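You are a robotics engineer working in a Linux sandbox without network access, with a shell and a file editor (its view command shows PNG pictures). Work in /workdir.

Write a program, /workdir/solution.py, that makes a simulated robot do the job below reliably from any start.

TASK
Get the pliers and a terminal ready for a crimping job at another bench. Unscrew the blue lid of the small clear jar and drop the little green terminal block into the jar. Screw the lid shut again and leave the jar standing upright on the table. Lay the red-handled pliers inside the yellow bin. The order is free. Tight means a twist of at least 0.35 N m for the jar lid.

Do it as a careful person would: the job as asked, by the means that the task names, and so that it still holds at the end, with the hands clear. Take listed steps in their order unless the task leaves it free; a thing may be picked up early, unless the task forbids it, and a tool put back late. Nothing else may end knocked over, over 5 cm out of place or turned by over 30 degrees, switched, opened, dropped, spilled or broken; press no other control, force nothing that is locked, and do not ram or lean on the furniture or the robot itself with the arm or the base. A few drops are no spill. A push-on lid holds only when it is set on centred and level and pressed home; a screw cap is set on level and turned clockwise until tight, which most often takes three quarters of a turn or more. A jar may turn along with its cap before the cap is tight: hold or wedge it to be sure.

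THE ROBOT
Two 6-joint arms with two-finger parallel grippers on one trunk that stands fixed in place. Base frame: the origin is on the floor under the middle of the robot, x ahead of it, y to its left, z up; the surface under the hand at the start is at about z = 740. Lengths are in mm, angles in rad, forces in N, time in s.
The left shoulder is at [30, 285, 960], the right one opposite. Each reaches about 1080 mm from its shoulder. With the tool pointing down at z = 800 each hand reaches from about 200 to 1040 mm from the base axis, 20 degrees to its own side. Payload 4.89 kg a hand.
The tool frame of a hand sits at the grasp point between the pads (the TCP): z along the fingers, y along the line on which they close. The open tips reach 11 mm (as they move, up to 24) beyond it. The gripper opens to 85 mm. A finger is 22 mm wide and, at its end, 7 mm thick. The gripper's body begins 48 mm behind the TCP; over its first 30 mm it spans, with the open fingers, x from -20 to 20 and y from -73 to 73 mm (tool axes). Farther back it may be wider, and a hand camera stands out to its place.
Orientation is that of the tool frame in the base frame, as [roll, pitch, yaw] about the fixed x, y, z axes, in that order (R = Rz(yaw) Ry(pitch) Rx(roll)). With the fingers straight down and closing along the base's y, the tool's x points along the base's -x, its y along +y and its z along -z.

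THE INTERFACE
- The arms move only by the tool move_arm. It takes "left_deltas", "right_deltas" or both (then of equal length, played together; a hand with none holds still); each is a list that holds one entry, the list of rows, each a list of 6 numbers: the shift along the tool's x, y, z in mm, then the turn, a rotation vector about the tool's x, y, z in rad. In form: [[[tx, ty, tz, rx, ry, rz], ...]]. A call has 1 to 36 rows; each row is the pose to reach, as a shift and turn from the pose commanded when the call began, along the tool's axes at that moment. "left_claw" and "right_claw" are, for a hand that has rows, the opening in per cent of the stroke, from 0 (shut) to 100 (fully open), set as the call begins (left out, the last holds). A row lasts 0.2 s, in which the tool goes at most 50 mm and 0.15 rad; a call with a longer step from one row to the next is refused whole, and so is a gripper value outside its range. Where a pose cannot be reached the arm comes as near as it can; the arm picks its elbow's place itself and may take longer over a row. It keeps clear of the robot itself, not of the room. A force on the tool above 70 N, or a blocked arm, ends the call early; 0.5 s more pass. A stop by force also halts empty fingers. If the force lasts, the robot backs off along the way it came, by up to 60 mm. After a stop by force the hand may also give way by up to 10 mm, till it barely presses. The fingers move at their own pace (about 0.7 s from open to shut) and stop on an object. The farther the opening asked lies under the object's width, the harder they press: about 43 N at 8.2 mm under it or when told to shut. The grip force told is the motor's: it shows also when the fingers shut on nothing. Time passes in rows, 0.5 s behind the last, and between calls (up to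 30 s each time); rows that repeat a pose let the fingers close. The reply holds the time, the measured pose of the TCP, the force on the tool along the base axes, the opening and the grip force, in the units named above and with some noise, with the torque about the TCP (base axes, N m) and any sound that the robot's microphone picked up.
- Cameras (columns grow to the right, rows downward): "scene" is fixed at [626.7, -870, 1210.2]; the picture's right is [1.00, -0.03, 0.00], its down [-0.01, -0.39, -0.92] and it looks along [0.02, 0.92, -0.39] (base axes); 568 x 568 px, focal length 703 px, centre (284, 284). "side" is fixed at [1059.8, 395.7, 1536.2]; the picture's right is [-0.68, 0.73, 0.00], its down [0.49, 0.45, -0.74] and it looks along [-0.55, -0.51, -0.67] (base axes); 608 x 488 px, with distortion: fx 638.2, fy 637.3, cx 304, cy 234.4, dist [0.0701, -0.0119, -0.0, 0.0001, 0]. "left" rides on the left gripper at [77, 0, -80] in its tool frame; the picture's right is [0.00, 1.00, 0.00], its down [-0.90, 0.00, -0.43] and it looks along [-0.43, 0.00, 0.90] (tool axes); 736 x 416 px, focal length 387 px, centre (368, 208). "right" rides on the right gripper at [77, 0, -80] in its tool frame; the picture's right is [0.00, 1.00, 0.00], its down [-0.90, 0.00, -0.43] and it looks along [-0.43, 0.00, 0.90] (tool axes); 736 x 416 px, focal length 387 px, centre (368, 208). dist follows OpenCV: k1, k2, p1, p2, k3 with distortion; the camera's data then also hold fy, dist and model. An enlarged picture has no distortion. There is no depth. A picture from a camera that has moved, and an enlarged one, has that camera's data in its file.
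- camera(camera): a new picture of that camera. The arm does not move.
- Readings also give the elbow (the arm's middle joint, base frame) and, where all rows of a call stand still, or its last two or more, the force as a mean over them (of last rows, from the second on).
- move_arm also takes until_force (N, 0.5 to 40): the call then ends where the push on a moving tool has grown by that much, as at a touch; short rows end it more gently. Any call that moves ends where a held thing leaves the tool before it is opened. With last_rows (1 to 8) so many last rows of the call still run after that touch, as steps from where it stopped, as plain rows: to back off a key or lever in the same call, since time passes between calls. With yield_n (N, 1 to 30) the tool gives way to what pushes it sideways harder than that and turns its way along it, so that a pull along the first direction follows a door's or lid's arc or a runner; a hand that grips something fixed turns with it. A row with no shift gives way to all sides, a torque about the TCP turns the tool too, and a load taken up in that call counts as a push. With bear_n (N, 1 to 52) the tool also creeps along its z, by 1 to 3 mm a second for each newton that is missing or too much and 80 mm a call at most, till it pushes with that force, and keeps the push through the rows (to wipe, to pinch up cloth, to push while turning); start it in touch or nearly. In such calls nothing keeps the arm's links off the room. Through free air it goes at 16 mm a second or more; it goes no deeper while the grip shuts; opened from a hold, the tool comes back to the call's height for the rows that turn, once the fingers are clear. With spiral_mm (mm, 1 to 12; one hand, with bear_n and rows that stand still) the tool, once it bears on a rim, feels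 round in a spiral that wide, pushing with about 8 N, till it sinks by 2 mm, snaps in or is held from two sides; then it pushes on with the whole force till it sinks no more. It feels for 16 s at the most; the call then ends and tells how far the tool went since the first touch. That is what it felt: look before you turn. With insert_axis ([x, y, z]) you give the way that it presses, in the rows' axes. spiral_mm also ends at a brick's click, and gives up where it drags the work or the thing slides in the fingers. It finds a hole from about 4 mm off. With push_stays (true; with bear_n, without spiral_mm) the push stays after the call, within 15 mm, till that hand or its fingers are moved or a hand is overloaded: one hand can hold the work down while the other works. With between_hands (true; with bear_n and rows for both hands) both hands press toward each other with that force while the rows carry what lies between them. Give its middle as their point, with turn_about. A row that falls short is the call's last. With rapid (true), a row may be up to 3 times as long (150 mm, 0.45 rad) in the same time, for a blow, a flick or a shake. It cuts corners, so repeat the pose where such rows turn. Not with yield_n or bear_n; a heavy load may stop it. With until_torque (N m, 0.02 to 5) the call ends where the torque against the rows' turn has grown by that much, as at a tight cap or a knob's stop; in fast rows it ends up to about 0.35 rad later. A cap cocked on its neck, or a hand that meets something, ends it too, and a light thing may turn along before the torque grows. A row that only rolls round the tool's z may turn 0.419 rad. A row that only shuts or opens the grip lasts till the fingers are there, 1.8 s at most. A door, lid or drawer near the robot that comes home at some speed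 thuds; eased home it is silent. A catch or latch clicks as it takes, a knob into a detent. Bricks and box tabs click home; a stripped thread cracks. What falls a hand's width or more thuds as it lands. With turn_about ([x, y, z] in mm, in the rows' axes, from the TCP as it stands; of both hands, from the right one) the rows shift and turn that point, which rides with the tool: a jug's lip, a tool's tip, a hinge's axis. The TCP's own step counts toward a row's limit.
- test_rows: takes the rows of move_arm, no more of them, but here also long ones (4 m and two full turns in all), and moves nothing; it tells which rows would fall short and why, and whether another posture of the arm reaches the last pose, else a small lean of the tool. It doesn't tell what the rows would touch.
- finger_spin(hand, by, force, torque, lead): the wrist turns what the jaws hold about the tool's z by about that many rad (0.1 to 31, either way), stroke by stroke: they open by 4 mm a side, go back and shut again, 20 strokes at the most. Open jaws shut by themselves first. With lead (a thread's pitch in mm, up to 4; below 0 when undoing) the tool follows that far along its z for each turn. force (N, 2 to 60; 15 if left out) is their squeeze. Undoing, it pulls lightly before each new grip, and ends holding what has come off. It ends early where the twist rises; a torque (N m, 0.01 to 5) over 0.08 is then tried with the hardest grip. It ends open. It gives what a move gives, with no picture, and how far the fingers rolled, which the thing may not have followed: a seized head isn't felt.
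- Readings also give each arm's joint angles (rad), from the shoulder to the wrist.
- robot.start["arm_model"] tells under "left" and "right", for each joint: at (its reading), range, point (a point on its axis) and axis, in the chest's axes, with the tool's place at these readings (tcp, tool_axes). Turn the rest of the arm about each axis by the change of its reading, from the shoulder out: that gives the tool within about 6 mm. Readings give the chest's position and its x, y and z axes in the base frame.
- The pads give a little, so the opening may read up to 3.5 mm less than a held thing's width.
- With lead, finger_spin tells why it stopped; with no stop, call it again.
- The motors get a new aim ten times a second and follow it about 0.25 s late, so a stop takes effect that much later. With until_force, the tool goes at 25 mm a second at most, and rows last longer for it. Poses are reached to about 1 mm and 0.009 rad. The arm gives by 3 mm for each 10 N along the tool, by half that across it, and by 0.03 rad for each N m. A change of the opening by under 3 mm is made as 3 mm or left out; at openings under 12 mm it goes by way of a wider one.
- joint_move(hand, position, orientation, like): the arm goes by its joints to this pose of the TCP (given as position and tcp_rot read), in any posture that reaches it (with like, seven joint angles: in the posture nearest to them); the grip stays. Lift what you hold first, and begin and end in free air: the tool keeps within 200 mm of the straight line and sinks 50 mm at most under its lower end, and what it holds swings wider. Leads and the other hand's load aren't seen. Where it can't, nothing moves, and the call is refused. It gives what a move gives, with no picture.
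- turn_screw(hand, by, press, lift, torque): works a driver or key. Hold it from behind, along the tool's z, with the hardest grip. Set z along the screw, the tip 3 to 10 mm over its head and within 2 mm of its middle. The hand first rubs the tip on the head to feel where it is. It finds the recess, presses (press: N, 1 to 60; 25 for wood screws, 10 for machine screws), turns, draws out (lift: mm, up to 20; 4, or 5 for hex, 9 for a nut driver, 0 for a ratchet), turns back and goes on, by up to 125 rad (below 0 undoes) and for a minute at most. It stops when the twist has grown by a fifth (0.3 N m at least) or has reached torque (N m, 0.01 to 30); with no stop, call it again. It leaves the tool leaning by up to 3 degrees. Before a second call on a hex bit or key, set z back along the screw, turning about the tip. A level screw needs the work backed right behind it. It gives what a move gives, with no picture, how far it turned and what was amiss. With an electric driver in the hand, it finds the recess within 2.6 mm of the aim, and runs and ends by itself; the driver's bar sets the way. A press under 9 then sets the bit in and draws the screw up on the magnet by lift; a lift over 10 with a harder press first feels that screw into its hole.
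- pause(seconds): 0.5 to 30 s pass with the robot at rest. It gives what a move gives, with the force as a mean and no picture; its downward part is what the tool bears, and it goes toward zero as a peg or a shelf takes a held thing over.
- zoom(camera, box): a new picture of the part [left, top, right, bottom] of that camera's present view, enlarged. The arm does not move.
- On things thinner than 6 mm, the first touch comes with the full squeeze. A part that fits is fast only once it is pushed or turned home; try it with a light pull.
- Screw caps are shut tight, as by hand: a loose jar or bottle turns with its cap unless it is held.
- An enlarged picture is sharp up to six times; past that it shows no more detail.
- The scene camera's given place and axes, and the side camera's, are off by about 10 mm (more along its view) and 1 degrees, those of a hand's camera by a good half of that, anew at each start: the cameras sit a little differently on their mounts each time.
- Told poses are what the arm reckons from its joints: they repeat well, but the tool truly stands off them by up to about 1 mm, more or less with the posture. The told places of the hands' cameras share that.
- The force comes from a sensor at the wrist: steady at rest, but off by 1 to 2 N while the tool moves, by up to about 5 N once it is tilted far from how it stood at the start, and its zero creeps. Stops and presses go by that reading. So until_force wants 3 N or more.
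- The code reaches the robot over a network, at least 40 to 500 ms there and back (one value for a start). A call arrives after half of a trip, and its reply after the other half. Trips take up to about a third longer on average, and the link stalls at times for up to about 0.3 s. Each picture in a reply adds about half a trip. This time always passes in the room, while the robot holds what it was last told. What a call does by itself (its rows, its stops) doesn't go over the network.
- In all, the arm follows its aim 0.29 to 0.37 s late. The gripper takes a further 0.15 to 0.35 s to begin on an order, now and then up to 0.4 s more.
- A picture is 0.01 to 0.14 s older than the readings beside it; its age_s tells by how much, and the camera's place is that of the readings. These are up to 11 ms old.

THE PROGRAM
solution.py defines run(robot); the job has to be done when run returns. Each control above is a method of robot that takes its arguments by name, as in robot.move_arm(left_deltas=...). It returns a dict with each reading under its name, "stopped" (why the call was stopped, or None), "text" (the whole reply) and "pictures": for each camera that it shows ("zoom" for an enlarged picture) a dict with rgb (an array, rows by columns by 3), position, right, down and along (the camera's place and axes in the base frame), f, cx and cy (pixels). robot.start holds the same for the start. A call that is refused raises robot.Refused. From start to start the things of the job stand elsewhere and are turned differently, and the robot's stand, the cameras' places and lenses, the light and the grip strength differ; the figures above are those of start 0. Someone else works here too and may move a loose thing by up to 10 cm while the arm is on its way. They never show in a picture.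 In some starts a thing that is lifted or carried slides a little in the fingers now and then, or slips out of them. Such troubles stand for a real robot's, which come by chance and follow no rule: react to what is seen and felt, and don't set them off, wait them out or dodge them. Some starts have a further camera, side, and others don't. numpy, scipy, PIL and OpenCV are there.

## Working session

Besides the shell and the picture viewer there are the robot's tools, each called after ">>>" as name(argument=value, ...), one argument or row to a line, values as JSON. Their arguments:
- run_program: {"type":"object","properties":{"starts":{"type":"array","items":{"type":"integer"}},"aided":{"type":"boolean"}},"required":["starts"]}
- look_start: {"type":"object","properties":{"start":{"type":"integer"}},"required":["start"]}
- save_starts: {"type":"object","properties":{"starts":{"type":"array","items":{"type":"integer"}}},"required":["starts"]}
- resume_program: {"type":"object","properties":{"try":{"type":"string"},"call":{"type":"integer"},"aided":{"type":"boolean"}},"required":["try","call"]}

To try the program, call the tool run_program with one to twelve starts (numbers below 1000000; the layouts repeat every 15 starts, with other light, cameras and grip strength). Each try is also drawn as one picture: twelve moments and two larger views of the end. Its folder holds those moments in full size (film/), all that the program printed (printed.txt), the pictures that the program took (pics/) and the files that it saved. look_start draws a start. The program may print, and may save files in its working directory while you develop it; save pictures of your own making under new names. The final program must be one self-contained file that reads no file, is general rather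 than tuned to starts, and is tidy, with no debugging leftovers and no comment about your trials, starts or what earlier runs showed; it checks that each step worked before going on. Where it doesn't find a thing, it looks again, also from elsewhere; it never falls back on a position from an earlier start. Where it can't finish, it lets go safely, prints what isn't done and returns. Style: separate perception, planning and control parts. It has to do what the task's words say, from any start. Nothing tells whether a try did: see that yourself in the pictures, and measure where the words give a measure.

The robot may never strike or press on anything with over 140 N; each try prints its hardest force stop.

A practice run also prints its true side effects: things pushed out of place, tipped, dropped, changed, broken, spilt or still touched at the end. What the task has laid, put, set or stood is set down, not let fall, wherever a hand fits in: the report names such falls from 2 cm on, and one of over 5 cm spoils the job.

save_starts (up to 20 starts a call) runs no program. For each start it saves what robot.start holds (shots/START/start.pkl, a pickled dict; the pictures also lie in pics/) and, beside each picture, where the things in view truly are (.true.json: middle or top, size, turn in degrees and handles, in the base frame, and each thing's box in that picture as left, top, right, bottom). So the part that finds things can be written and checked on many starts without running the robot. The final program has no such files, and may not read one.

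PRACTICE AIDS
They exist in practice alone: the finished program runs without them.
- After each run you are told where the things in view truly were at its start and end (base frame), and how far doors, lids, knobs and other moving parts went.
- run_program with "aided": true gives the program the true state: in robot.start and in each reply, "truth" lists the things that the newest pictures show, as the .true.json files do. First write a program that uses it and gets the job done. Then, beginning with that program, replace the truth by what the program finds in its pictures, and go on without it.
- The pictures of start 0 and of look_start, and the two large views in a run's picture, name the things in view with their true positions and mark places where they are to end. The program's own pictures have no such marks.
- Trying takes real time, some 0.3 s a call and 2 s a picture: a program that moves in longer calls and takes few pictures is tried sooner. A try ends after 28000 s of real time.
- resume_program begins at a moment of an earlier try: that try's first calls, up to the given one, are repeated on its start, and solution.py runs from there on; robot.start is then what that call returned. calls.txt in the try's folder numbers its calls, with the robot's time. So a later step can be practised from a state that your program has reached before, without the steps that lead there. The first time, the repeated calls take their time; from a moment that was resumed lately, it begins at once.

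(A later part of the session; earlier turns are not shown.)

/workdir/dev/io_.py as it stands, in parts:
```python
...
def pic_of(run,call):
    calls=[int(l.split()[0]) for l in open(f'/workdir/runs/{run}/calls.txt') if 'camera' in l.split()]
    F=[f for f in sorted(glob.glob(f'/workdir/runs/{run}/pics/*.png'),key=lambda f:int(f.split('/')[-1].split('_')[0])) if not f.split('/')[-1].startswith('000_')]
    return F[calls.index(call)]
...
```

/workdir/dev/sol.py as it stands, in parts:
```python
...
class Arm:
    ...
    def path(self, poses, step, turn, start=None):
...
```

View /workdir/dev/end_jars_036.png

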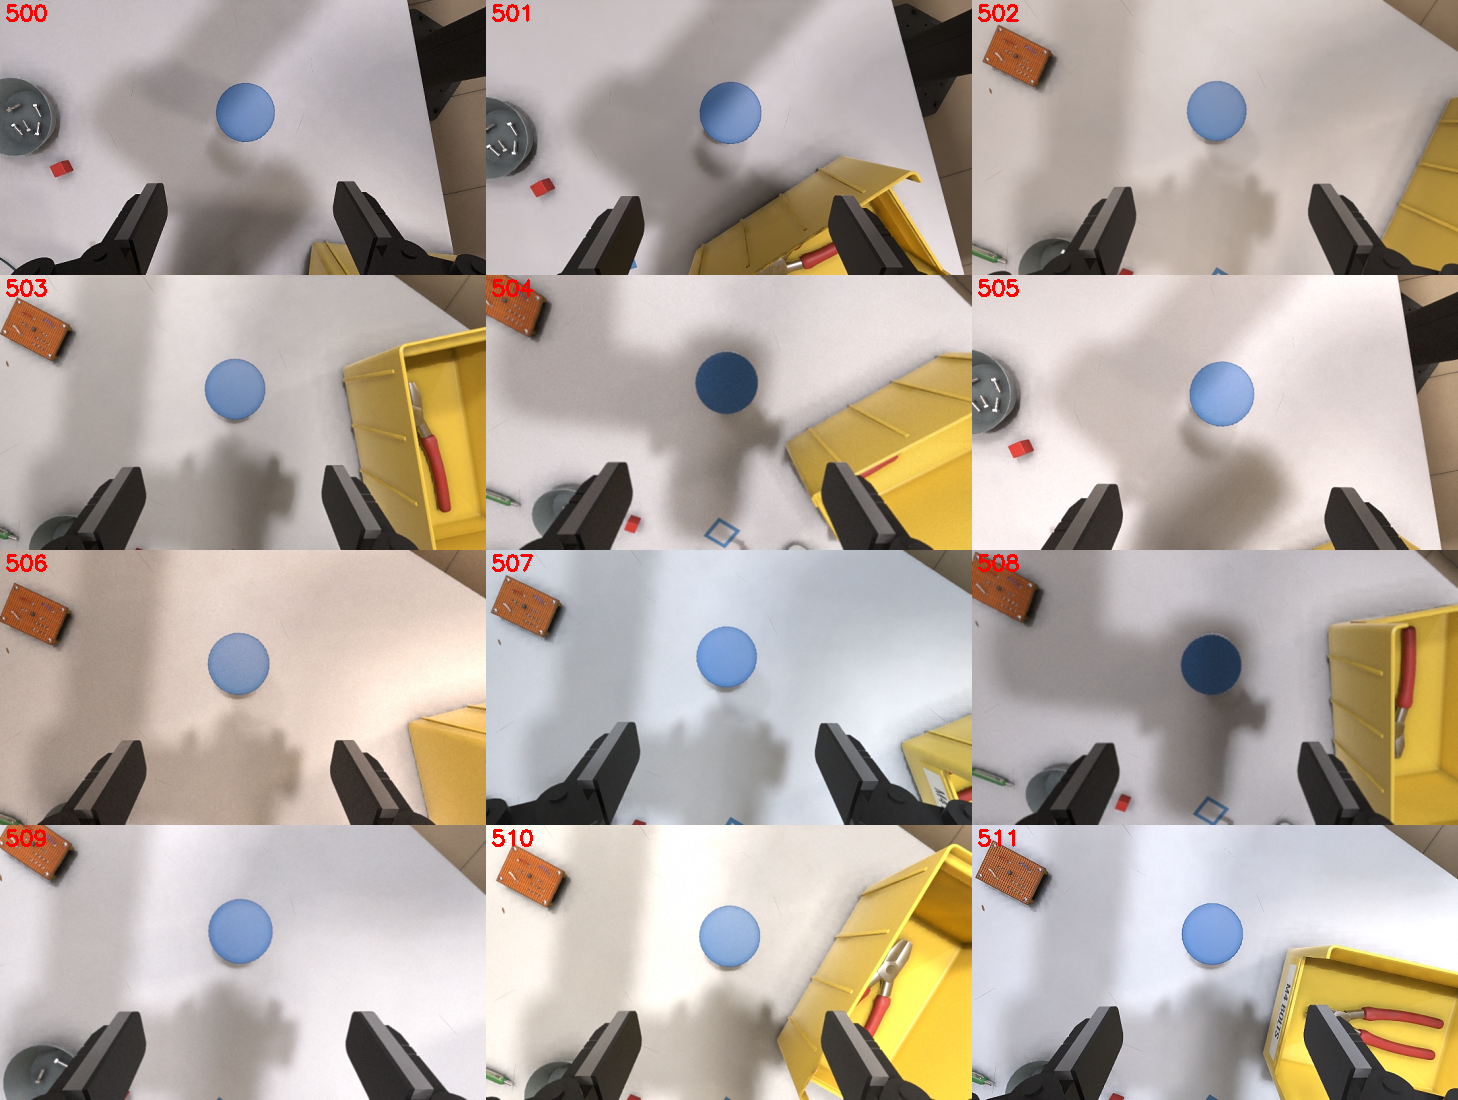

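>>> run_program(
  starts=[512,513,514,515,516,517,518,519,520,521,522,523],
)

```text
start 512: the program ran to its end; ended at 495 s after 229 calls; force stops 0; side effects: none; picture: runs/037_start512/film.png
truly, at the start (base frame, mm): parts jar middle [650.0, 0.0, 775.0], turned -90.0 degrees; terminal block middle [776.0, -152.0, 745.0], turned -15.0 degrees; pliers middle [763.0, -333.0, 748.0], turned 172.0 degrees; parts bin middle [580.0, 191.0, 802.0], turned -174.0 degrees; stripboard middle [725.0, -245.0, 748.0], turned -84.0 degrees; jar lid middle [650.0, 0.0, 807.0], turned -90.0 degrees; cell tester middle [745.0, -475.0, 755.0], turned -90.0 degrees; tester slider middle [761.0, -507.0, 764.0], slid to -0.0 (shut 0.0, open 10.0); claw finger middle [825.0, 146.0, 828.0], turned to 17.5 degrees (shut 0.0, open 35.0); claw boom middle [836.0, 238.0, 826.0], turned to -0.0 degrees (shut -25.0, open 50.0)
truly, at the end (base frame, mm): parts jar middle [651.0, -1.0, 775.0], turned -92.0 degrees; terminal block middle [651.0, -1.0, 749.0], turned 146.0 degrees; pliers middle [573.0, 201.0, 752.0], turned -84.0 degrees; parts bin middle [580.0, 191.0, 802.0], turned -174.0 degrees
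truly, parts that move: tester slider slides from 0 (shut) to 10 (open) mm: -0 at the start, -0 to -0 on the way, -0 at the end; claw finger turns from 0 (shut) to 35 (open) degrees: 17.5 at the start, 17.5 to 17.5 on the way, 17.5 at the end; claw boom turns from -25 (shut) to 50 (open) degrees: -0 at the start, -0 to -0 on the way, -0 at the end; claw thumb turns from 0 (shut) to 35 (open) degrees: 17.5 at the start, 17.5 to 17.5 on the way, 17.5 at the end; claw wrist turns from -75 (shut) to 75 (open) degrees: 0 at the start, 0 to 0 on the way, 0 at the end; claw turntable turns from -75 (shut) to 75 (open) degrees: -0 at the start, -0 to -0 on the way, -0 at the end; heater switch turns from -12 (shut) to 12 (open) degrees: -12 at the start, -12 to -12 on the way, -12 at the end
The lid bears a twist of 0.56 N m.
Done: the pliers lie in the bin.
Done: the terminal block is in the jar.
Done: the lid is screwed tight.
Done: the jar stands upright.

start 513: the program ran to its end; ended at 459 s after 235 calls; force stops 0; side effects: none; picture: runs/037_start513/film.png
truly, at the start (base frame, mm): parts jar middle [600.0, 50.0, 775.0], turned -90.0 degrees; terminal block middle [695.0, 3.0, 745.0], turned 52.0 degrees; pliers middle [775.0, -197.0, 748.0], turned -89.0 degrees; parts bin middle [505.0, 264.0, 802.0], turned -58.0 degrees; jar lid middle [600.0, 50.0, 807.0], turned -90.0 degrees; stripboard middle [675.0, -195.0, 748.0], turned -84.0 degrees; claw boom middle [786.0, 288.0, 826.0], turned to -0.0 degrees (shut -25.0, open 50.0); claw finger middle [775.0, 196.0, 828.0], turned to 17.5 degrees (shut 0.0, open 35.0); claw turntable middle [791.0, 335.0, 815.0], turned to -0.0 degrees (shut -75.0, open 75.0); claw wrist middle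 [789.0, 235.0, 815.0], turned to 0.0 degrees (shut -75.0, open 75.0); claw thumb middle [815.0, 196.0, 828.0], turned to 17.5 degrees (shut 0.0, open 35.0)
truly, at the end (base frame, mm): parts jar middle [599.0, 50.0, 775.0], turned -91.0 degrees; terminal block middle [598.0, 51.0, 749.0], turned 152.0 degrees; pliers middle [500.0, 252.0, 752.0], turned 32.0 degrees; parts bin middle [505.0, 264.0, 802.0], turned -58.0 degrees; tester slider middle [711.0, -457.0, 764.0], slid to -0.0 (shut 0.0, open 10.0)
truly, parts that move: claw boom turns from -25 (shut) to 50 (open) degrees: -0 at the start, -0 to -0 on the way, -0 at the end; claw finger turns from 0 (shut) to 35 (open) degrees: 17.5 at the start, 17.5 to 17.5 on the way, 17.5 at the end; claw turntable turns from -75 (shut) to 75 (open) degrees: -0 at the start, -0 to -0 on the way, -0 at the end; claw wrist turns from -75 (shut) to 75 (open) degrees: 0 at the start, 0 to 0 on the way, 0 at the end; claw thumb turns from 0 (shut) to 35 (open) degrees: 17.5 at the start, 17.5 to 17.5 on the way, 17.5 at the end; pan knob turns from -150 (shut) to 150 (open) degrees: 0 at the start, 0 to 0 on the way, 0 at the end; tester slider slides from 0 (shut) to 10 (open) mm: -0 at the start, -0 to -0 on the way, -0 at the end; roll knob turns from -150 (shut) to 150 (open) degrees: -0 at the start, -0 to -0 on the way, -0 at the end
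The lid bears a twist of 0.50 N m.
Done: the pliers lie in the bin.
Done: the terminal block is in the jar.
Done: the lid is screwed tight.
Done: the jar stands upright.

start 514: the program ran to its end; ended at 465 s after 258 calls; force stops 0; side effects: none; picture: runs/037_start514/film.png
truly, at the start (base frame, mm): parts jar middle [650.0, 50.0, 775.0], turned -90.0 degrees; terminal block middle [802.0, -74.0, 745.0], turned -72.0 degrees; pliers middle [701.0, -296.0, 748.0], turned 169.0 degrees; parts bin middle [617.0, 271.0, 802.0], turned -59.0 degrees; claw turntable middle [841.0, 335.0, 815.0], turned to -0.0 degrees (shut -75.0, open 75.0); claw boom middle [836.0, 288.0, 826.0], turned to -0.0 degrees (shut -25.0, open 50.0); jar lid middle [650.0, 50.0, 807.0], turned -90.0 degrees; claw wrist middle [839.0, 235.0, 815.0], turned to 0.0 degrees (shut -75.0, open 75.0); claw finger middle [825.0, 196.0, 828.0], turned to 17.5 degrees (shut 0.0, open 35.0); stripboard middle [725.0, -195.0, 748.0], turned -84.0 degrees; servo lead rig plug middle [866.0, 387.0, 762.0], turned -90.0 degrees; servo claw rig middle [845.0, 335.0, 765.0], turned -90.0 degrees; claw thumb middle [865.0, 196.0, 828.0], turned to 17.5 degrees (shut 0.0, open 35.0); claw knob middle [783.0, 644.0, 769.0], turned to 0.0 degrees (shut -150.0, open 150.0); tilt knob middle [764.0, 669.0, 769.0], turned to -50.0 degrees (shut -150.0, open 150.0); roll knob middle [744.0, 694.0, 769.0], turned to -0.0 degrees (shut -150.0, open 150.0)
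truly, at the end (base frame, mm): parts jar middle [650.0, 50.0, 775.0], turned -92.0 degrees; terminal block middle [650.0, 50.0, 749.0], turned -31.0 degrees; pliers middle [623.0, 283.0, 752.0], turned -148.0 degrees; parts bin middle [617.0, 271.0, 802.0], turned -59.0 degrees
truly, parts that move: claw turntable turns from -75 (shut) to 75 (open) degrees: -0 at the start, -0 to -0 on the way, -0 at the end; claw boom turns from -25 (shut) to 50 (open) degrees: -0 at the start, -0 to -0 on the way, -0 at the end; claw wrist turns from -75 (shut) to 75 (open) degrees: 0 at the start, 0 to 0 on the way, 0 at the end; claw finger turns from 0 (shut) to 35 (open) degrees: 17.5 at the start, 17.5 to 17.5 on the way, 17.5 at the end; claw thumb turns from 0 (shut) to 35 (open) degrees: 17.5 at the start, 17.5 to 17.5 on the way, 17.5 at the end; claw knob turns from -150 (shut) to 150 (open) degrees: 0 at the start, 0 to 0 on the way, 0 at the end; tilt knob turns from -150 (shut) to 150 (open) degrees: -50 at the start, -50 to -50 on the way, -50 at the end; roll knob turns from -150 (shut) to 150 (open) degrees: -0 at the start, -0 to -0 on the way, -0 at the end
The lid bears a twist of 0.58 N m.
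Done: the pliers lie in the bin.
Done: the terminal block is in the jar.
Done: the lid is screwed tight.
Done: the jar stands upright.

start 515: the program ran to its end; ended at 429 s after 231 calls; force stops 0; side effects: none; picture: runs/037_start515/film.png
truly, at the start (base frame, mm): parts jar middle [650.0, 50.0, 775.0], turned -90.0 degrees; terminal block middle [715.0, -95.0, 745.0], turned -172.0 degrees; pliers middle [807.0, -215.0, 748.0], turned -94.0 degrees; parts bin middle [515.0, 339.0, 802.0], turned -108.0 degrees; jar lid middle [650.0, 50.0, 807.0], turned -90.0 degrees; stripboard middle [725.0, -195.0, 748.0], turned -84.0 degrees
truly, at the end (base frame, mm): parts jar middle [649.0, 50.0, 775.0], turned -92.0 degrees; terminal block middle [650.0, 51.0, 749.0], turned -31.0 degrees; pliers middle [502.0, 335.0, 752.0], turned -19.0 degrees; parts bin middle [515.0, 339.0, 802.0], turned -108.0 degrees
truly, parts that move: claw finger turns from 0 (shut) to 35 (open) degrees: 17.5 at the start, 17.5 to 17.5 on the way, 17.5 at the end; claw thumb turns from 0 (shut) to 35 (open) degrees: 17.5 at the start, 17.5 to 17.5 on the way, 17.5 at the end; claw wrist turns from -75 (shut) to 75 (open) degrees: 0 at the start, 0 to 0 on the way, 0 at the end; claw boom turns from -25 (shut) to 50 (open) degrees: -0 at the start, -0 to -0 on the way, -0 at the end; claw turntable turns from -75 (shut) to 75 (open) degrees: -0 at the start, -0 to -0 on the way, -0 at the end; tester slider slides from 0 (shut) to 10 (open) mm: -0 at the start, -0 to -0 on the way, -0 at the end
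The lid bears a twist of 0.51 N m.
Done: the pliers lie in the bin.
Done: the terminal block is in the jar.
Done: the lid is screwed tight.
Done: the jar stands upright.

start 516: the program ran to its end; ended at 492 s after 233 calls; force stops 0; side effects: none; picture: runs/037_start516/film.png
truly, at the start (base frame, mm): parts jar middle [700.0, 0.0, 775.0], turned -90.0 degrees; terminal block middle [856.0, -88.0, 745.0], turned -62.0 degrees; pliers middle [865.0, -167.0, 748.0], turned -176.0 degrees; parts bin middle [667.0, 190.0, 802.0], turned -74.0 degrees; jar lid middle [700.0, 0.0, 807.0], turned -90.0 degrees
truly, at the end (base frame, mm): parts jar middle [701.0, -1.0, 775.0], turned -92.0 degrees; terminal block middle [700.0, -1.0, 749.0], turned -32.0 degrees; pliers middle [662.0, 181.0, 752.0], turned 17.0 degrees; parts bin middle [667.0, 190.0, 802.0], turned -74.0 degrees
truly, parts that move: claw finger turns from 0 (shut) to 35 (open) degrees: 17.5 at the start, 17.5 to 17.5 on the way, 17.5 at the end; claw thumb turns from 0 (shut) to 35 (open) degrees: 17.5 at the start, 17.5 to 17.5 on the way, 17.5 at the end; claw wrist turns from -75 (shut) to 75 (open) degrees: 0 at the start, 0 to 0 on the way, 0 at the end; claw boom turns from -25 (shut) to 50 (open) degrees: -0 at the start, -0 to -0 on the way, -0 at the end; claw turntable turns from -75 (shut) to 75 (open) degrees: -0 at the start, -0 to -0 on the way, -0 at the end
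The lid bears a twist of 0.59 N m.
Done: the pliers lie in the bin.
Done: the terminal block is in the jar.
Done: the lid is screwed tight.
Done: the jar stands upright.

start 517: the program ran to its end; ended at 407 s after 229 calls; force stops 0; side effects: none; picture: runs/037_start517/film.png
truly, at the start (base frame, mm): parts jar middle [600.0, -50.0, 775.0], turned -90.0 degrees; terminal block middle [688.0, -203.0, 745.0], turned 149.0 degrees; pliers middle [530.0, -294.0, 748.0], turned 138.0 degrees; parts bin middle [520.0, 282.0, 802.0], turned -80.0 degrees; jar lid middle [600.0, -50.0, 807.0], turned -90.0 degrees; claw finger middle [775.0, 96.0, 828.0], turned to 17.5 degrees (shut 0.0, open 35.0); stripboard middle [675.0, -295.0, 748.0], turned -84.0 degrees; claw boom middle [786.0, 188.0, 826.0], turned to -0.0 degrees (shut -25.0, open 50.0); claw wrist middle [789.0, 135.0, 815.0], turned to 0.0 degrees (shut -75.0, open 75.0); claw turntable middle [791.0, 235.0, 815.0], turned to -0.0 degrees (shut -75.0, open 75.0); claw thumb middle [815.0, 96.0, 828.0], turned to 17.5 degrees (shut 0.0, open 35.0)
truly, at the end (base frame, mm): parts jar middle [599.0, -50.0, 775.0], turned -91.0 degrees; terminal block middle [597.0, -50.0, 749.0], turned -35.0 degrees; pliers middle [527.0, 291.0, 752.0], turned -169.0 degrees; parts bin middle [520.0, 282.0, 802.0], turned -80.0 degrees; tester slider middle [711.0, -557.0, 764.0], slid to -0.0 (shut 0.0, open 10.0); cell tester middle [695.0, -525.0, 755.0], turned -90.0 degrees
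truly, parts that move: claw finger turns from 0 (shut) to 35 (open) degrees: 17.5 at the start, 17.5 to 17.5 on the way, 17.5 at the end; claw boom turns from -25 (shut) to 50 (open) degrees: -0 at the start, -0 to -0 on the way, -0 at the end; claw wrist turns from -75 (shut) to 75 (open) degrees: 0 at the start, 0 to 0 on the way, 0 at the end; claw turntable turns from -75 (shut) to 75 (open) degrees: -0 at the start, -0 to -0 on the way, -0 at the end; claw thumb turns from 0 (shut) to 35 (open) degrees: 17.5 at the start, 17.5 to 17.5 on the way, 17.5 at the end; pan knob turns from -150 (shut) to 150 (open) degrees: 0 at the start, 0 to 0 on the way, 0 at the end; roll knob turns from -150 (shut) to 150 (open) degrees: -0 at the start, -0 to -0 on the way, -0 at the end; tilt knob turns from -150 (shut) to 150 (open) degrees: -50 at the start, -50 to -50 on the way, -50 at the end
The lid bears a twist of 0.52 N m.
Done: the pliers lie in the bin.
Done: the terminal block is in the jar.
Done: the lid is screwed tight.
Done: the jar stands upright.

start 518: the program ran to its end; ended at 463 s after 241 calls; force stops 0; side effects: none; picture: runs/037_start518/film.png
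truly, at the start (base frame, mm): parts jar middle [650.0, 0.0, 775.0], turned -90.0 degrees; terminal block middle [748.0, -169.0, 745.0], turned 108.0 degrees; pliers middle [739.0, -347.0, 748.0], turned -174.0 degrees; parts bin middle [577.0, 226.0, 802.0], turned 136.0 degrees; stripboard middle [725.0, -245.0, 748.0], turned -84.0 degrees; jar lid middle [650.0, 0.0, 807.0], turned -90.0 degrees; cell tester middle [745.0, -475.0, 755.0], turned -90.0 degrees; tester slider middle [761.0, -507.0, 764.0], slid to -0.0 (shut 0.0, open 10.0)
truly, at the end (base frame, mm): parts jar middle [650.0, -1.0, 775.0], turned -92.0 degrees; terminal block middle [649.0, 0.0, 749.0], turned 146.0 degrees; pliers middle [580.0, 239.0, 752.0], turned -134.0 degrees; parts bin middle [577.0, 226.0, 802.0], turned 136.0 degrees
truly, parts that move: tester slider slides from 0 (shut) to 10 (open) mm: -0 at the start, -0 to -0 on the way, -0 at the end; claw finger turns from 0 (shut) to 35 (open) degrees: 17.5 at the start, 17.5 to 17.5 on the way, 17.5 at the end; claw thumb turns from 0 (shut) to 35 (open) degrees: 17.5 at the start, 17.5 to 17.5 on the way, 17.5 at the end; claw wrist turns from -75 (shut) to 75 (open) degrees: 0 at the start, 0 to 0 on the way, 0 at the end; claw boom turns from -25 (shut) to 50 (open) degrees: -0 at the start, -0 to -0 on the way, -0 at the end; claw turntable turns from -75 (shut) to 75 (open) degrees: -0 at the start, -0 to -0 on the way, -0 at the end; heater switch turns from -12 (shut) to 12 (open) degrees: -12 at the start, -12 to -12 on the way, -12 at the end
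Trouble: the terminal block slipped out of the fingers.
The lid bears a twist of 0.53 N m.
Done: the pliers lie in the bin.
Done: the terminal block is in the jar.
Done: the lid is screwed tight.
Done: the jar stands upright.

start 519: the program ran to its end; ended at 481 s after 329 calls; force stops 0; side effects: pliers was dropped, not set down; pliers was let fall 16 cm into its place; picture: runs/037_start519/film.png
truly, at the start (base frame, mm): parts jar middle [700.0, 50.0, 775.0], turned -90.0 degrees; terminal block middle [896.0, -20.0, 745.0], turned 106.0 degrees; pliers middle [894.0, -113.0, 748.0], turned -3.0 degrees; parts bin middle [650.0, 274.0, 802.0], turned 68.0 degrees; claw turntable middle [891.0, 335.0, 815.0], turned to -0.0 degrees (shut -75.0, open 75.0); claw boom middle [886.0, 288.0, 826.0], turned to -0.0 degrees (shut -25.0, open 50.0); jar lid middle [700.0, 50.0, 807.0], turned -90.0 degrees; claw wrist middle [889.0, 235.0, 815.0], turned to 0.0 degrees (shut -75.0, open 75.0); claw finger middle [875.0, 196.0, 828.0], turned to 17.5 degrees (shut 0.0, open 35.0); servo lead rig plug middle [916.0, 387.0, 762.0], turned -90.0 degrees; servo claw rig middle [895.0, 335.0, 765.0], turned -90.0 degrees; claw thumb middle [915.0, 196.0, 828.0], turned to 17.5 degrees (shut 0.0, open 35.0); stripboard middle [775.0, -195.0, 748.0], turned -84.0 degrees; claw knob middle [833.0, 644.0, 769.0], turned to 0.0 degrees (shut -150.0, open 150.0); tilt knob middle [813.0, 669.0, 769.0], turned to -50.0 degrees (shut -150.0, open 150.0)
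truly, at the end (base frame, mm): parts jar middle [701.0, 49.0, 775.0], turned -92.0 degrees; terminal block middle [700.0, 50.0, 749.0], turned 147.0 degrees; pliers middle [645.0, 284.0, 752.0], turned 145.0 degrees; parts bin middle [650.0, 273.0, 802.0], turned 68.0 degrees
truly, parts that move: claw turntable turns from -75 (shut) to 75 (open) degrees: -0 at the start, -0 to -0 on the way, -0 at the end; claw boom turns from -25 (shut) to 50 (open) degrees: -0 at the start, -0 to -0 on the way, -0 at the end; claw wrist turns from -75 (shut) to 75 (open) degrees: 0 at the start, 0 to 0 on the way, 0 at the end; claw finger turns from 0 (shut) to 35 (open) degrees: 17.5 at the start, 17.5 to 17.5 on the way, 17.5 at the end; claw thumb turns from 0 (shut) to 35 (open) degrees: 17.5 at the start, 17.5 to 17.5 on the way, 17.5 at the end; claw knob turns from -150 (shut) to 150 (open) degrees: 0 at the start, 0 to 0 on the way, 0 at the end; tilt knob turns from -150 (shut) to 150 (open) degrees: -50 at the start, -50 to -50 on the way, -50 at the end
Trouble: the fingers met something on their way down to the pliers.
Trouble: the pliers slipped out of the fingers.
The lid bears a twist of 0.58 N m.
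Done: the pliers lie in the bin.
Done: the terminal block is in the jar.
Done: the lid is screwed tight.
Done: the jar stands upright.

start 520: the program ran to its end; ended at 536 s after 261 calls; force stops 0; side effects: none; picture: runs/037_start520/film.png
truly, at the start (base frame, mm): parts jar middle [650.0, 50.0, 775.0], turned -90.0 degrees; terminal block middle [826.0, -20.0, 745.0], turned 0.0 degrees; pliers middle [820.0, -172.0, 748.0], turned -77.0 degrees; parts bin middle [536.0, 370.0, 802.0], turned -170.0 degrees; claw boom middle [836.0, 288.0, 826.0], turned to -0.0 degrees (shut -25.0, open 50.0); jar lid middle [650.0, 50.0, 807.0], turned -90.0 degrees; claw turntable middle [841.0, 335.0, 815.0], turned to -0.0 degrees (shut -75.0, open 75.0); claw finger middle [825.0, 196.0, 828.0], turned to 17.5 degrees (shut 0.0, open 35.0); claw wrist middle [839.0, 235.0, 815.0], turned to 0.0 degrees (shut -75.0, open 75.0); claw thumb middle [865.0, 196.0, 828.0], turned to 17.5 degrees (shut 0.0, open 35.0); servo claw rig middle [845.0, 335.0, 765.0], turned -90.0 degrees; servo lead rig plug middle [866.0, 387.0, 762.0], turned -90.0 degrees; stripboard middle [725.0, -195.0, 748.0], turned -84.0 degrees
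truly, at the end (base frame, mm): parts jar middle [650.0, 49.0, 775.0], turned -92.0 degrees; terminal block middle [649.0, 50.0, 749.0], turned -31.0 degrees; pliers middle [545.0, 363.0, 752.0], turned 100.0 degrees; parts bin middle [536.0, 370.0, 802.0], turned -170.0 degrees
truly, parts that move: claw boom turns from -25 (shut) to 50 (open) degrees: -0 at the start, -0 to -0 on the way, -0 at the end; claw turntable turns from -75 (shut) to 75 (open) degrees: -0 at the start, -0 to -0 on the way, -0 at the end; claw finger turns from 0 (shut) to 35 (open) degrees: 17.5 at the start, 17.5 to 17.5 on the way, 17.5 at the end; claw wrist turns from -75 (shut) to 75 (open) degrees: 0 at the start, 0 to 0 on the way, 0 at the end; claw thumb turns from 0 (shut) to 35 (open) degrees: 17.5 at the start, 17.5 to 17.5 on the way, 17.5 at the end
The lid bears a twist of 0.52 N m.
Done: the pliers lie in the bin.
Done: the terminal block is in the jar.
Done: the lid is screwed tight.
Done: the jar stands upright.

start 521: the program ran to its end; ended at 414 s after 229 calls; force stops 0; side effects: none; picture: runs/037_start521/film.png
truly, at the start (base frame, mm): parts jar middle [650.0, -50.0, 775.0], turned -90.0 degrees; terminal block middle [701.0, -148.0, 745.0], turned -87.0 degrees; pliers middle [807.0, -316.0, 748.0], turned -94.0 degrees; parts bin middle [569.0, 300.0, 802.0], turned -134.0 degrees; stripboard middle [725.0, -295.0, 748.0], turned -84.0 degrees; jar lid middle [650.0, -50.0, 807.0], turned -90.0 degrees; claw boom middle [836.0, 188.0, 826.0], turned to -0.0 degrees (shut -25.0, open 50.0); claw finger middle [825.0, 96.0, 828.0], turned to 17.5 degrees (shut 0.0, open 35.0); claw turntable middle [841.0, 235.0, 815.0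], turned to -0.0 degrees (shut -75.0, open 75.0); claw wrist middle [839.0, 135.0, 815.0], turned to 0.0 degrees (shut -75.0, open 75.0); cell tester middle [745.0, -525.0, 755.0], turned -90.0 degrees; tester slider middle [761.0, -557.0, 764.0], slid to -0.0 (shut 0.0, open 10.0); claw thumb middle [865.0, 96.0, 828.0], turned to 17.5 degrees (shut 0.0, open 35.0)
truly, at the end (base frame, mm): parts jar middle [649.0, -51.0, 775.0], turned -91.0 degrees; terminal block middle [650.0, -50.0, 749.0], turned -37.0 degrees; pliers middle [582.0, 301.0, 752.0], turned 136.0 degrees; parts bin middle [569.0, 300.0, 802.0], turned -134.0 degrees
truly, parts that move: claw boom turns from -25 (shut) to 50 (open) degrees: -0 at the start, -0 to -0 on the way, -0 at the end; claw finger turns from 0 (shut) to 35 (open) degrees: 17.5 at the start, 17.5 to 17.5 on the way, 17.5 at the end; claw turntable turns from -75 (shut) to 75 (open) degrees: -0 at the start, -0 to -0 on the way, -0 at the end; claw wrist turns from -75 (shut) to 75 (open) degrees: 0 at the start, 0 to 0 on the way, 0 at the end; tester slider slides from 0 (shut) to 10 (open) mm: -0 at the start, -0 to -0 on the way, -0 at the end; claw thumb turns from 0 (shut) to 35 (open) degrees: 17.5 at the start, 17.5 to 17.5 on the way, 17.5 at the end; pan knob turns from -150 (shut) to 150 (open) degrees: 0 at the start, 0 to 0 on the way, 0 at the end; claw knob turns from -150 (shut) to 150 (open) degrees: 0 at the start, 0 to 0 on the way, 0 at the end
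The lid bears a twist of 0.50 N m.
Done: the pliers lie in the bin.
Done: the terminal block is in the jar.
Done: the lid is screwed tight.
Done: the jar stands upright.

start 522: the program ran to its end; ended at 445 s after 251 calls; force stops 0; side effects: none; picture: runs/037_start522/film.png
truly, at the start (base frame, mm): parts jar middle [650.0, -50.0, 775.0], turned -90.0 degrees; terminal block middle [828.0, -172.0, 745.0], turned 123.0 degrees; pliers middle [642.0, -222.0, 748.0], turned 91.0 degrees; parts bin middle [572.0, 322.0, 802.0], turned 55.0 degrees; jar lid middle [650.0, -50.0, 807.0], turned -90.0 degrees; claw turntable middle [841.0, 235.0, 815.0], turned to -0.0 degrees (shut -75.0, open 75.0); claw boom middle [836.0, 188.0, 826.0], turned to -0.0 degrees (shut -25.0, open 50.0); claw wrist middle [839.0, 135.0, 815.0], turned to 0.0 degrees (shut -75.0, open 75.0); claw finger middle [825.0, 96.0, 828.0], turned to 17.5 degrees (shut 0.0, open 35.0); servo claw rig middle [845.0, 235.0, 765.0], turned -90.0 degrees; claw thumb middle [865.0, 96.0, 828.0], turned to 17.5 degrees (shut 0.0, open 35.0); stripboard middle [725.0, -295.0, 748.0], turned -84.0 degrees; claw knob middle [783.0, 544.0, 769.0], turned to 0.0 degrees (shut -150.0, open 150.0)
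truly, at the end (base frame, mm): parts jar middle [649.0, -50.0, 775.0], turned -91.0 degrees; terminal block middle [648.0, -49.0, 749.0], turned 143.0 degrees; pliers middle [589.0, 319.0, 752.0], turned 144.0 degrees; parts bin middle [572.0, 322.0, 802.0], turned 55.0 degrees
truly, parts that move: claw turntable turns from -75 (shut) to 75 (open) degrees: -0 at the start, -0 to -0 on the way, -0 at the end; claw boom turns from -25 (shut) to 50 (open) degrees: -0 at the start, -0 to -0 on the way, -0 at the end; claw wrist turns from -75 (shut) to 75 (open) degrees: 0 at the start, 0 to 0 on the way, 0 at the end; claw finger turns from 0 (shut) to 35 (open) degrees: 17.5 at the start, 17.5 to 17.5 on the way, 17.5 at the end; claw thumb turns from 0 (shut) to 35 (open) degrees: 17.5 at the start, 17.5 to 17.5 on the way, 17.5 at the end; claw knob turns from -150 (shut) to 150 (open) degrees: 0 at the start, 0 to 0 on the way, 0 at the end; pan knob turns from -150 (shut) to 150 (open) degrees: 0 at the start, 0 to 0 on the way, 0 at the end
Trouble: the lid has slid too far in the fingers.
The lid bears a twist of 0.57 N m.
Done: the pliers lie in the bin.
Done: the terminal block is in the jar.
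Done: the lid is screwed tight.
Done: the jar stands upright.

start 523: the program ran to its end; ended at 473 s after 233 calls; force stops 0; side effects: none; picture: runs/037_start523/film.png
truly, at the start (base frame, mm): parts jar middle [700.0, 50.0, 775.0], turned -90.0 degrees; terminal block middle [876.0, -135.0, 745.0], turned -54.0 degrees; pliers middle [674.0, -210.0, 748.0], turned 116.0 degrees; parts bin middle [619.0, 275.0, 802.0], turned -45.0 degrees; jar lid middle [700.0, 50.0, 807.0], turned -90.0 degrees
truly, at the end (base frame, mm): parts jar middle [700.0, 49.0, 775.0], turned -92.0 degrees; terminal block middle [700.0, 50.0, 749.0], turned -33.0 degrees; pliers middle [617.0, 263.0, 752.0], turned 45.0 degrees; parts bin middle [619.0, 275.0, 802.0], turned -45.0 degrees
truly, parts that move: claw finger turns from 0 (shut) to 35 (open) degrees: 17.5 at the start, 17.5 to 17.5 on the way, 17.5 at the end; claw thumb turns from 0 (shut) to 35 (open) degrees: 17.5 at the start, 17.5 to 17.5 on the way, 17.5 at the end; claw wrist turns from -75 (shut) to 75 (open) degrees: 0 at the start, 0 to 0 on the way, 0 at the end; claw boom turns from -25 (shut) to 50 (open) degrees: -0 at the start, -0 to -0 on the way, -0 at the end; claw turntable turns from -75 (shut) to 75 (open) degrees: -0 at the start, -0 to -0 on the way, -0 at the end; tester slider slides from 0 (shut) to 10 (open) mm: -0 at the start, -0 to -0 on the way, -0 at the end
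The lid bears a twist of 0.57 N m.
Done: the pliers lie in the bin.
Done: the terminal block is in the jar.
Done: the lid is screwed tight.
Done: the jar stands upright.
```

```bash
cd /workdir; head -3 runs/037_start519/calls.txt | cut -c1-250; awk '$1>=100 && $1<=215' runs/037_start519/calls.txt | grep -v test_rows | cut -c1-170
```

```text
1 2.6 s move_arm
2 2.7 s test_rows
3 2.7 s test_rows
100 133.8 s move_arm
101 133.9 s camera
105 140.1 s move_arm
109 144.8 s move_arm
110 148.8 s move_arm
111 148.8 s camera
113 152.7 s move_arm
114 155.4 s move_arm
115 157.9 s move_arm
118 162.3 s move_arm
119 162.4 s camera
121 165.6 s move_arm
122 165.7 s camera
123 169.3 s move_arm
125 173.2 s move_arm
126 173.2 s camera
130 179.4 s move_arm
134 183.9 s move_arm
135 187.8 s move_arm
136 187.9 s camera
138 191.3 s move_arm
139 195.7 s move_arm
140 196.7 s move_arm
141 199.2 s move_arm
142 201.7 s move_arm
144 204.3 s move_arm
145 206.2 s move_arm
148 208.9 s move_arm
149 208.9 s camera
151 212.1 s move_arm
152 212.2 s camera
154 216.2 s move_arm
155 216.3 s camera
156 221.8 s move_arm
161 226.1 s move_arm
162 226.2 s camera
174 230.0 s move_arm
175 230.1 s camera
187 233.8 s move_arm
188 237.7 s move_arm
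189 237.7 s camera
200 240.0 s move_arm
201 244.3 s move_arm
202 245.3 s move_arm
203 246.8 s move_arm
204 248.7 s move_arm
206 251.4 s move_arm
207 256.9 s move_arm
208 258.4 s move_arm
209 260.8 s move_arm
214 263.7 s move_arm
215 263.8 s camera
```

View /workdir/runs/037_start519/film.png

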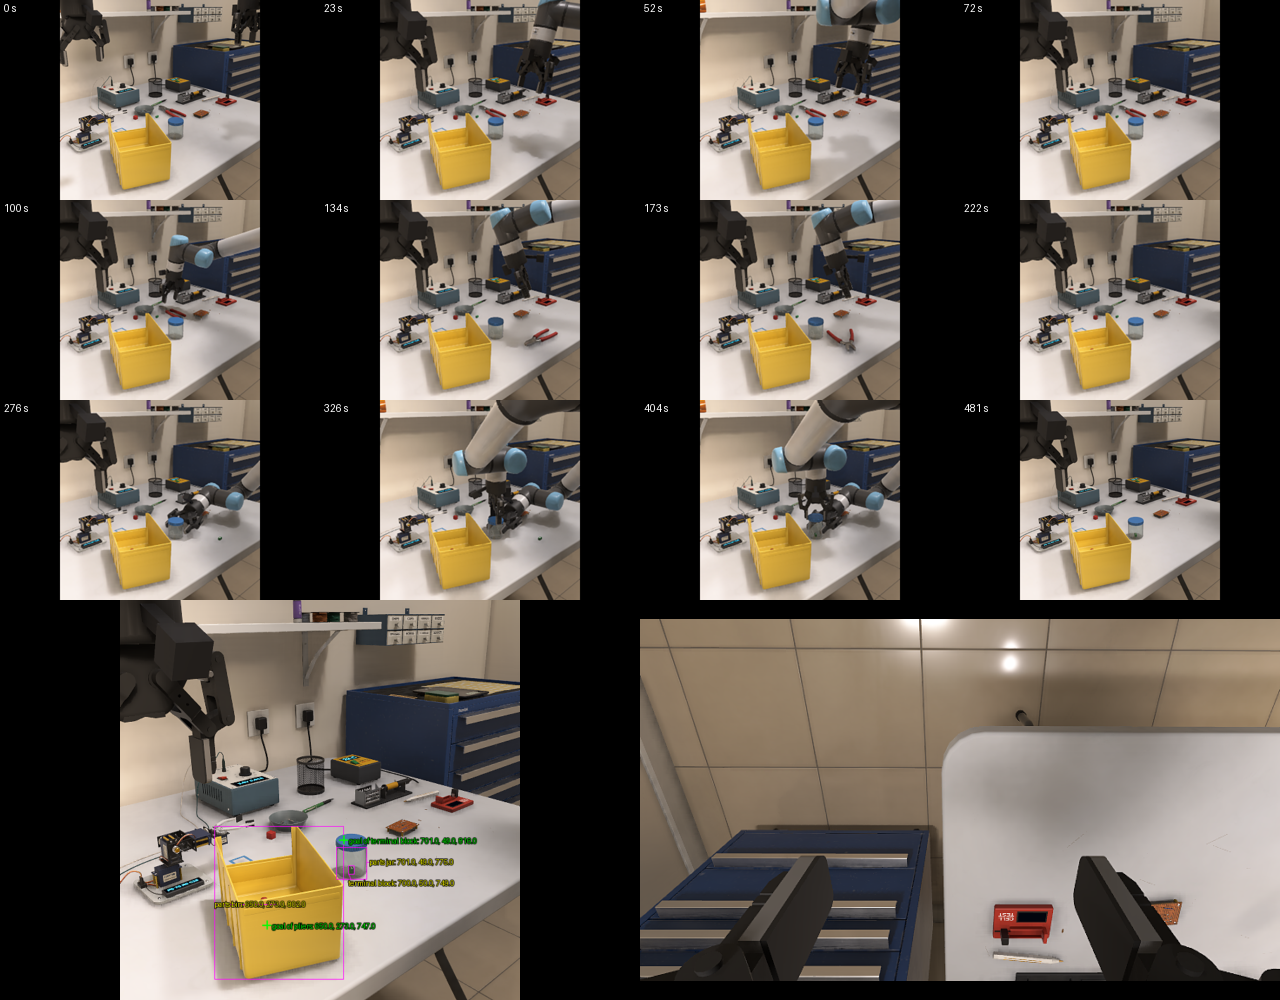

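```bash
cd /workdir; python3 - <<'E'
import sys; sys.path.insert(0,'dev')
import io_,cv2,numpy as np
tiles=[]
for c in (101,111,119,126,136,149,152,155):
    f=io_.pic_of('037_start519',c); im=cv2.imread(f); cv2.putText(im,f'{c} '+f.split('/')[-1],(5,20),0,0.7,(0,0,255),2); tiles.append(cv2.resize(im,None,fx=0.85,fy=0.85,interpolation=cv2.INTER_AREA))
cv2.imwrite('dev/a.png',np.vstack([np.hstack(tiles[i:i+2]) for i in range(0,8,2)]))
E
cat dev/wrapper.py | head -90
```

```text
import sys
sys.path.insert(0,'/workdir/dev')
from wrap import run
```

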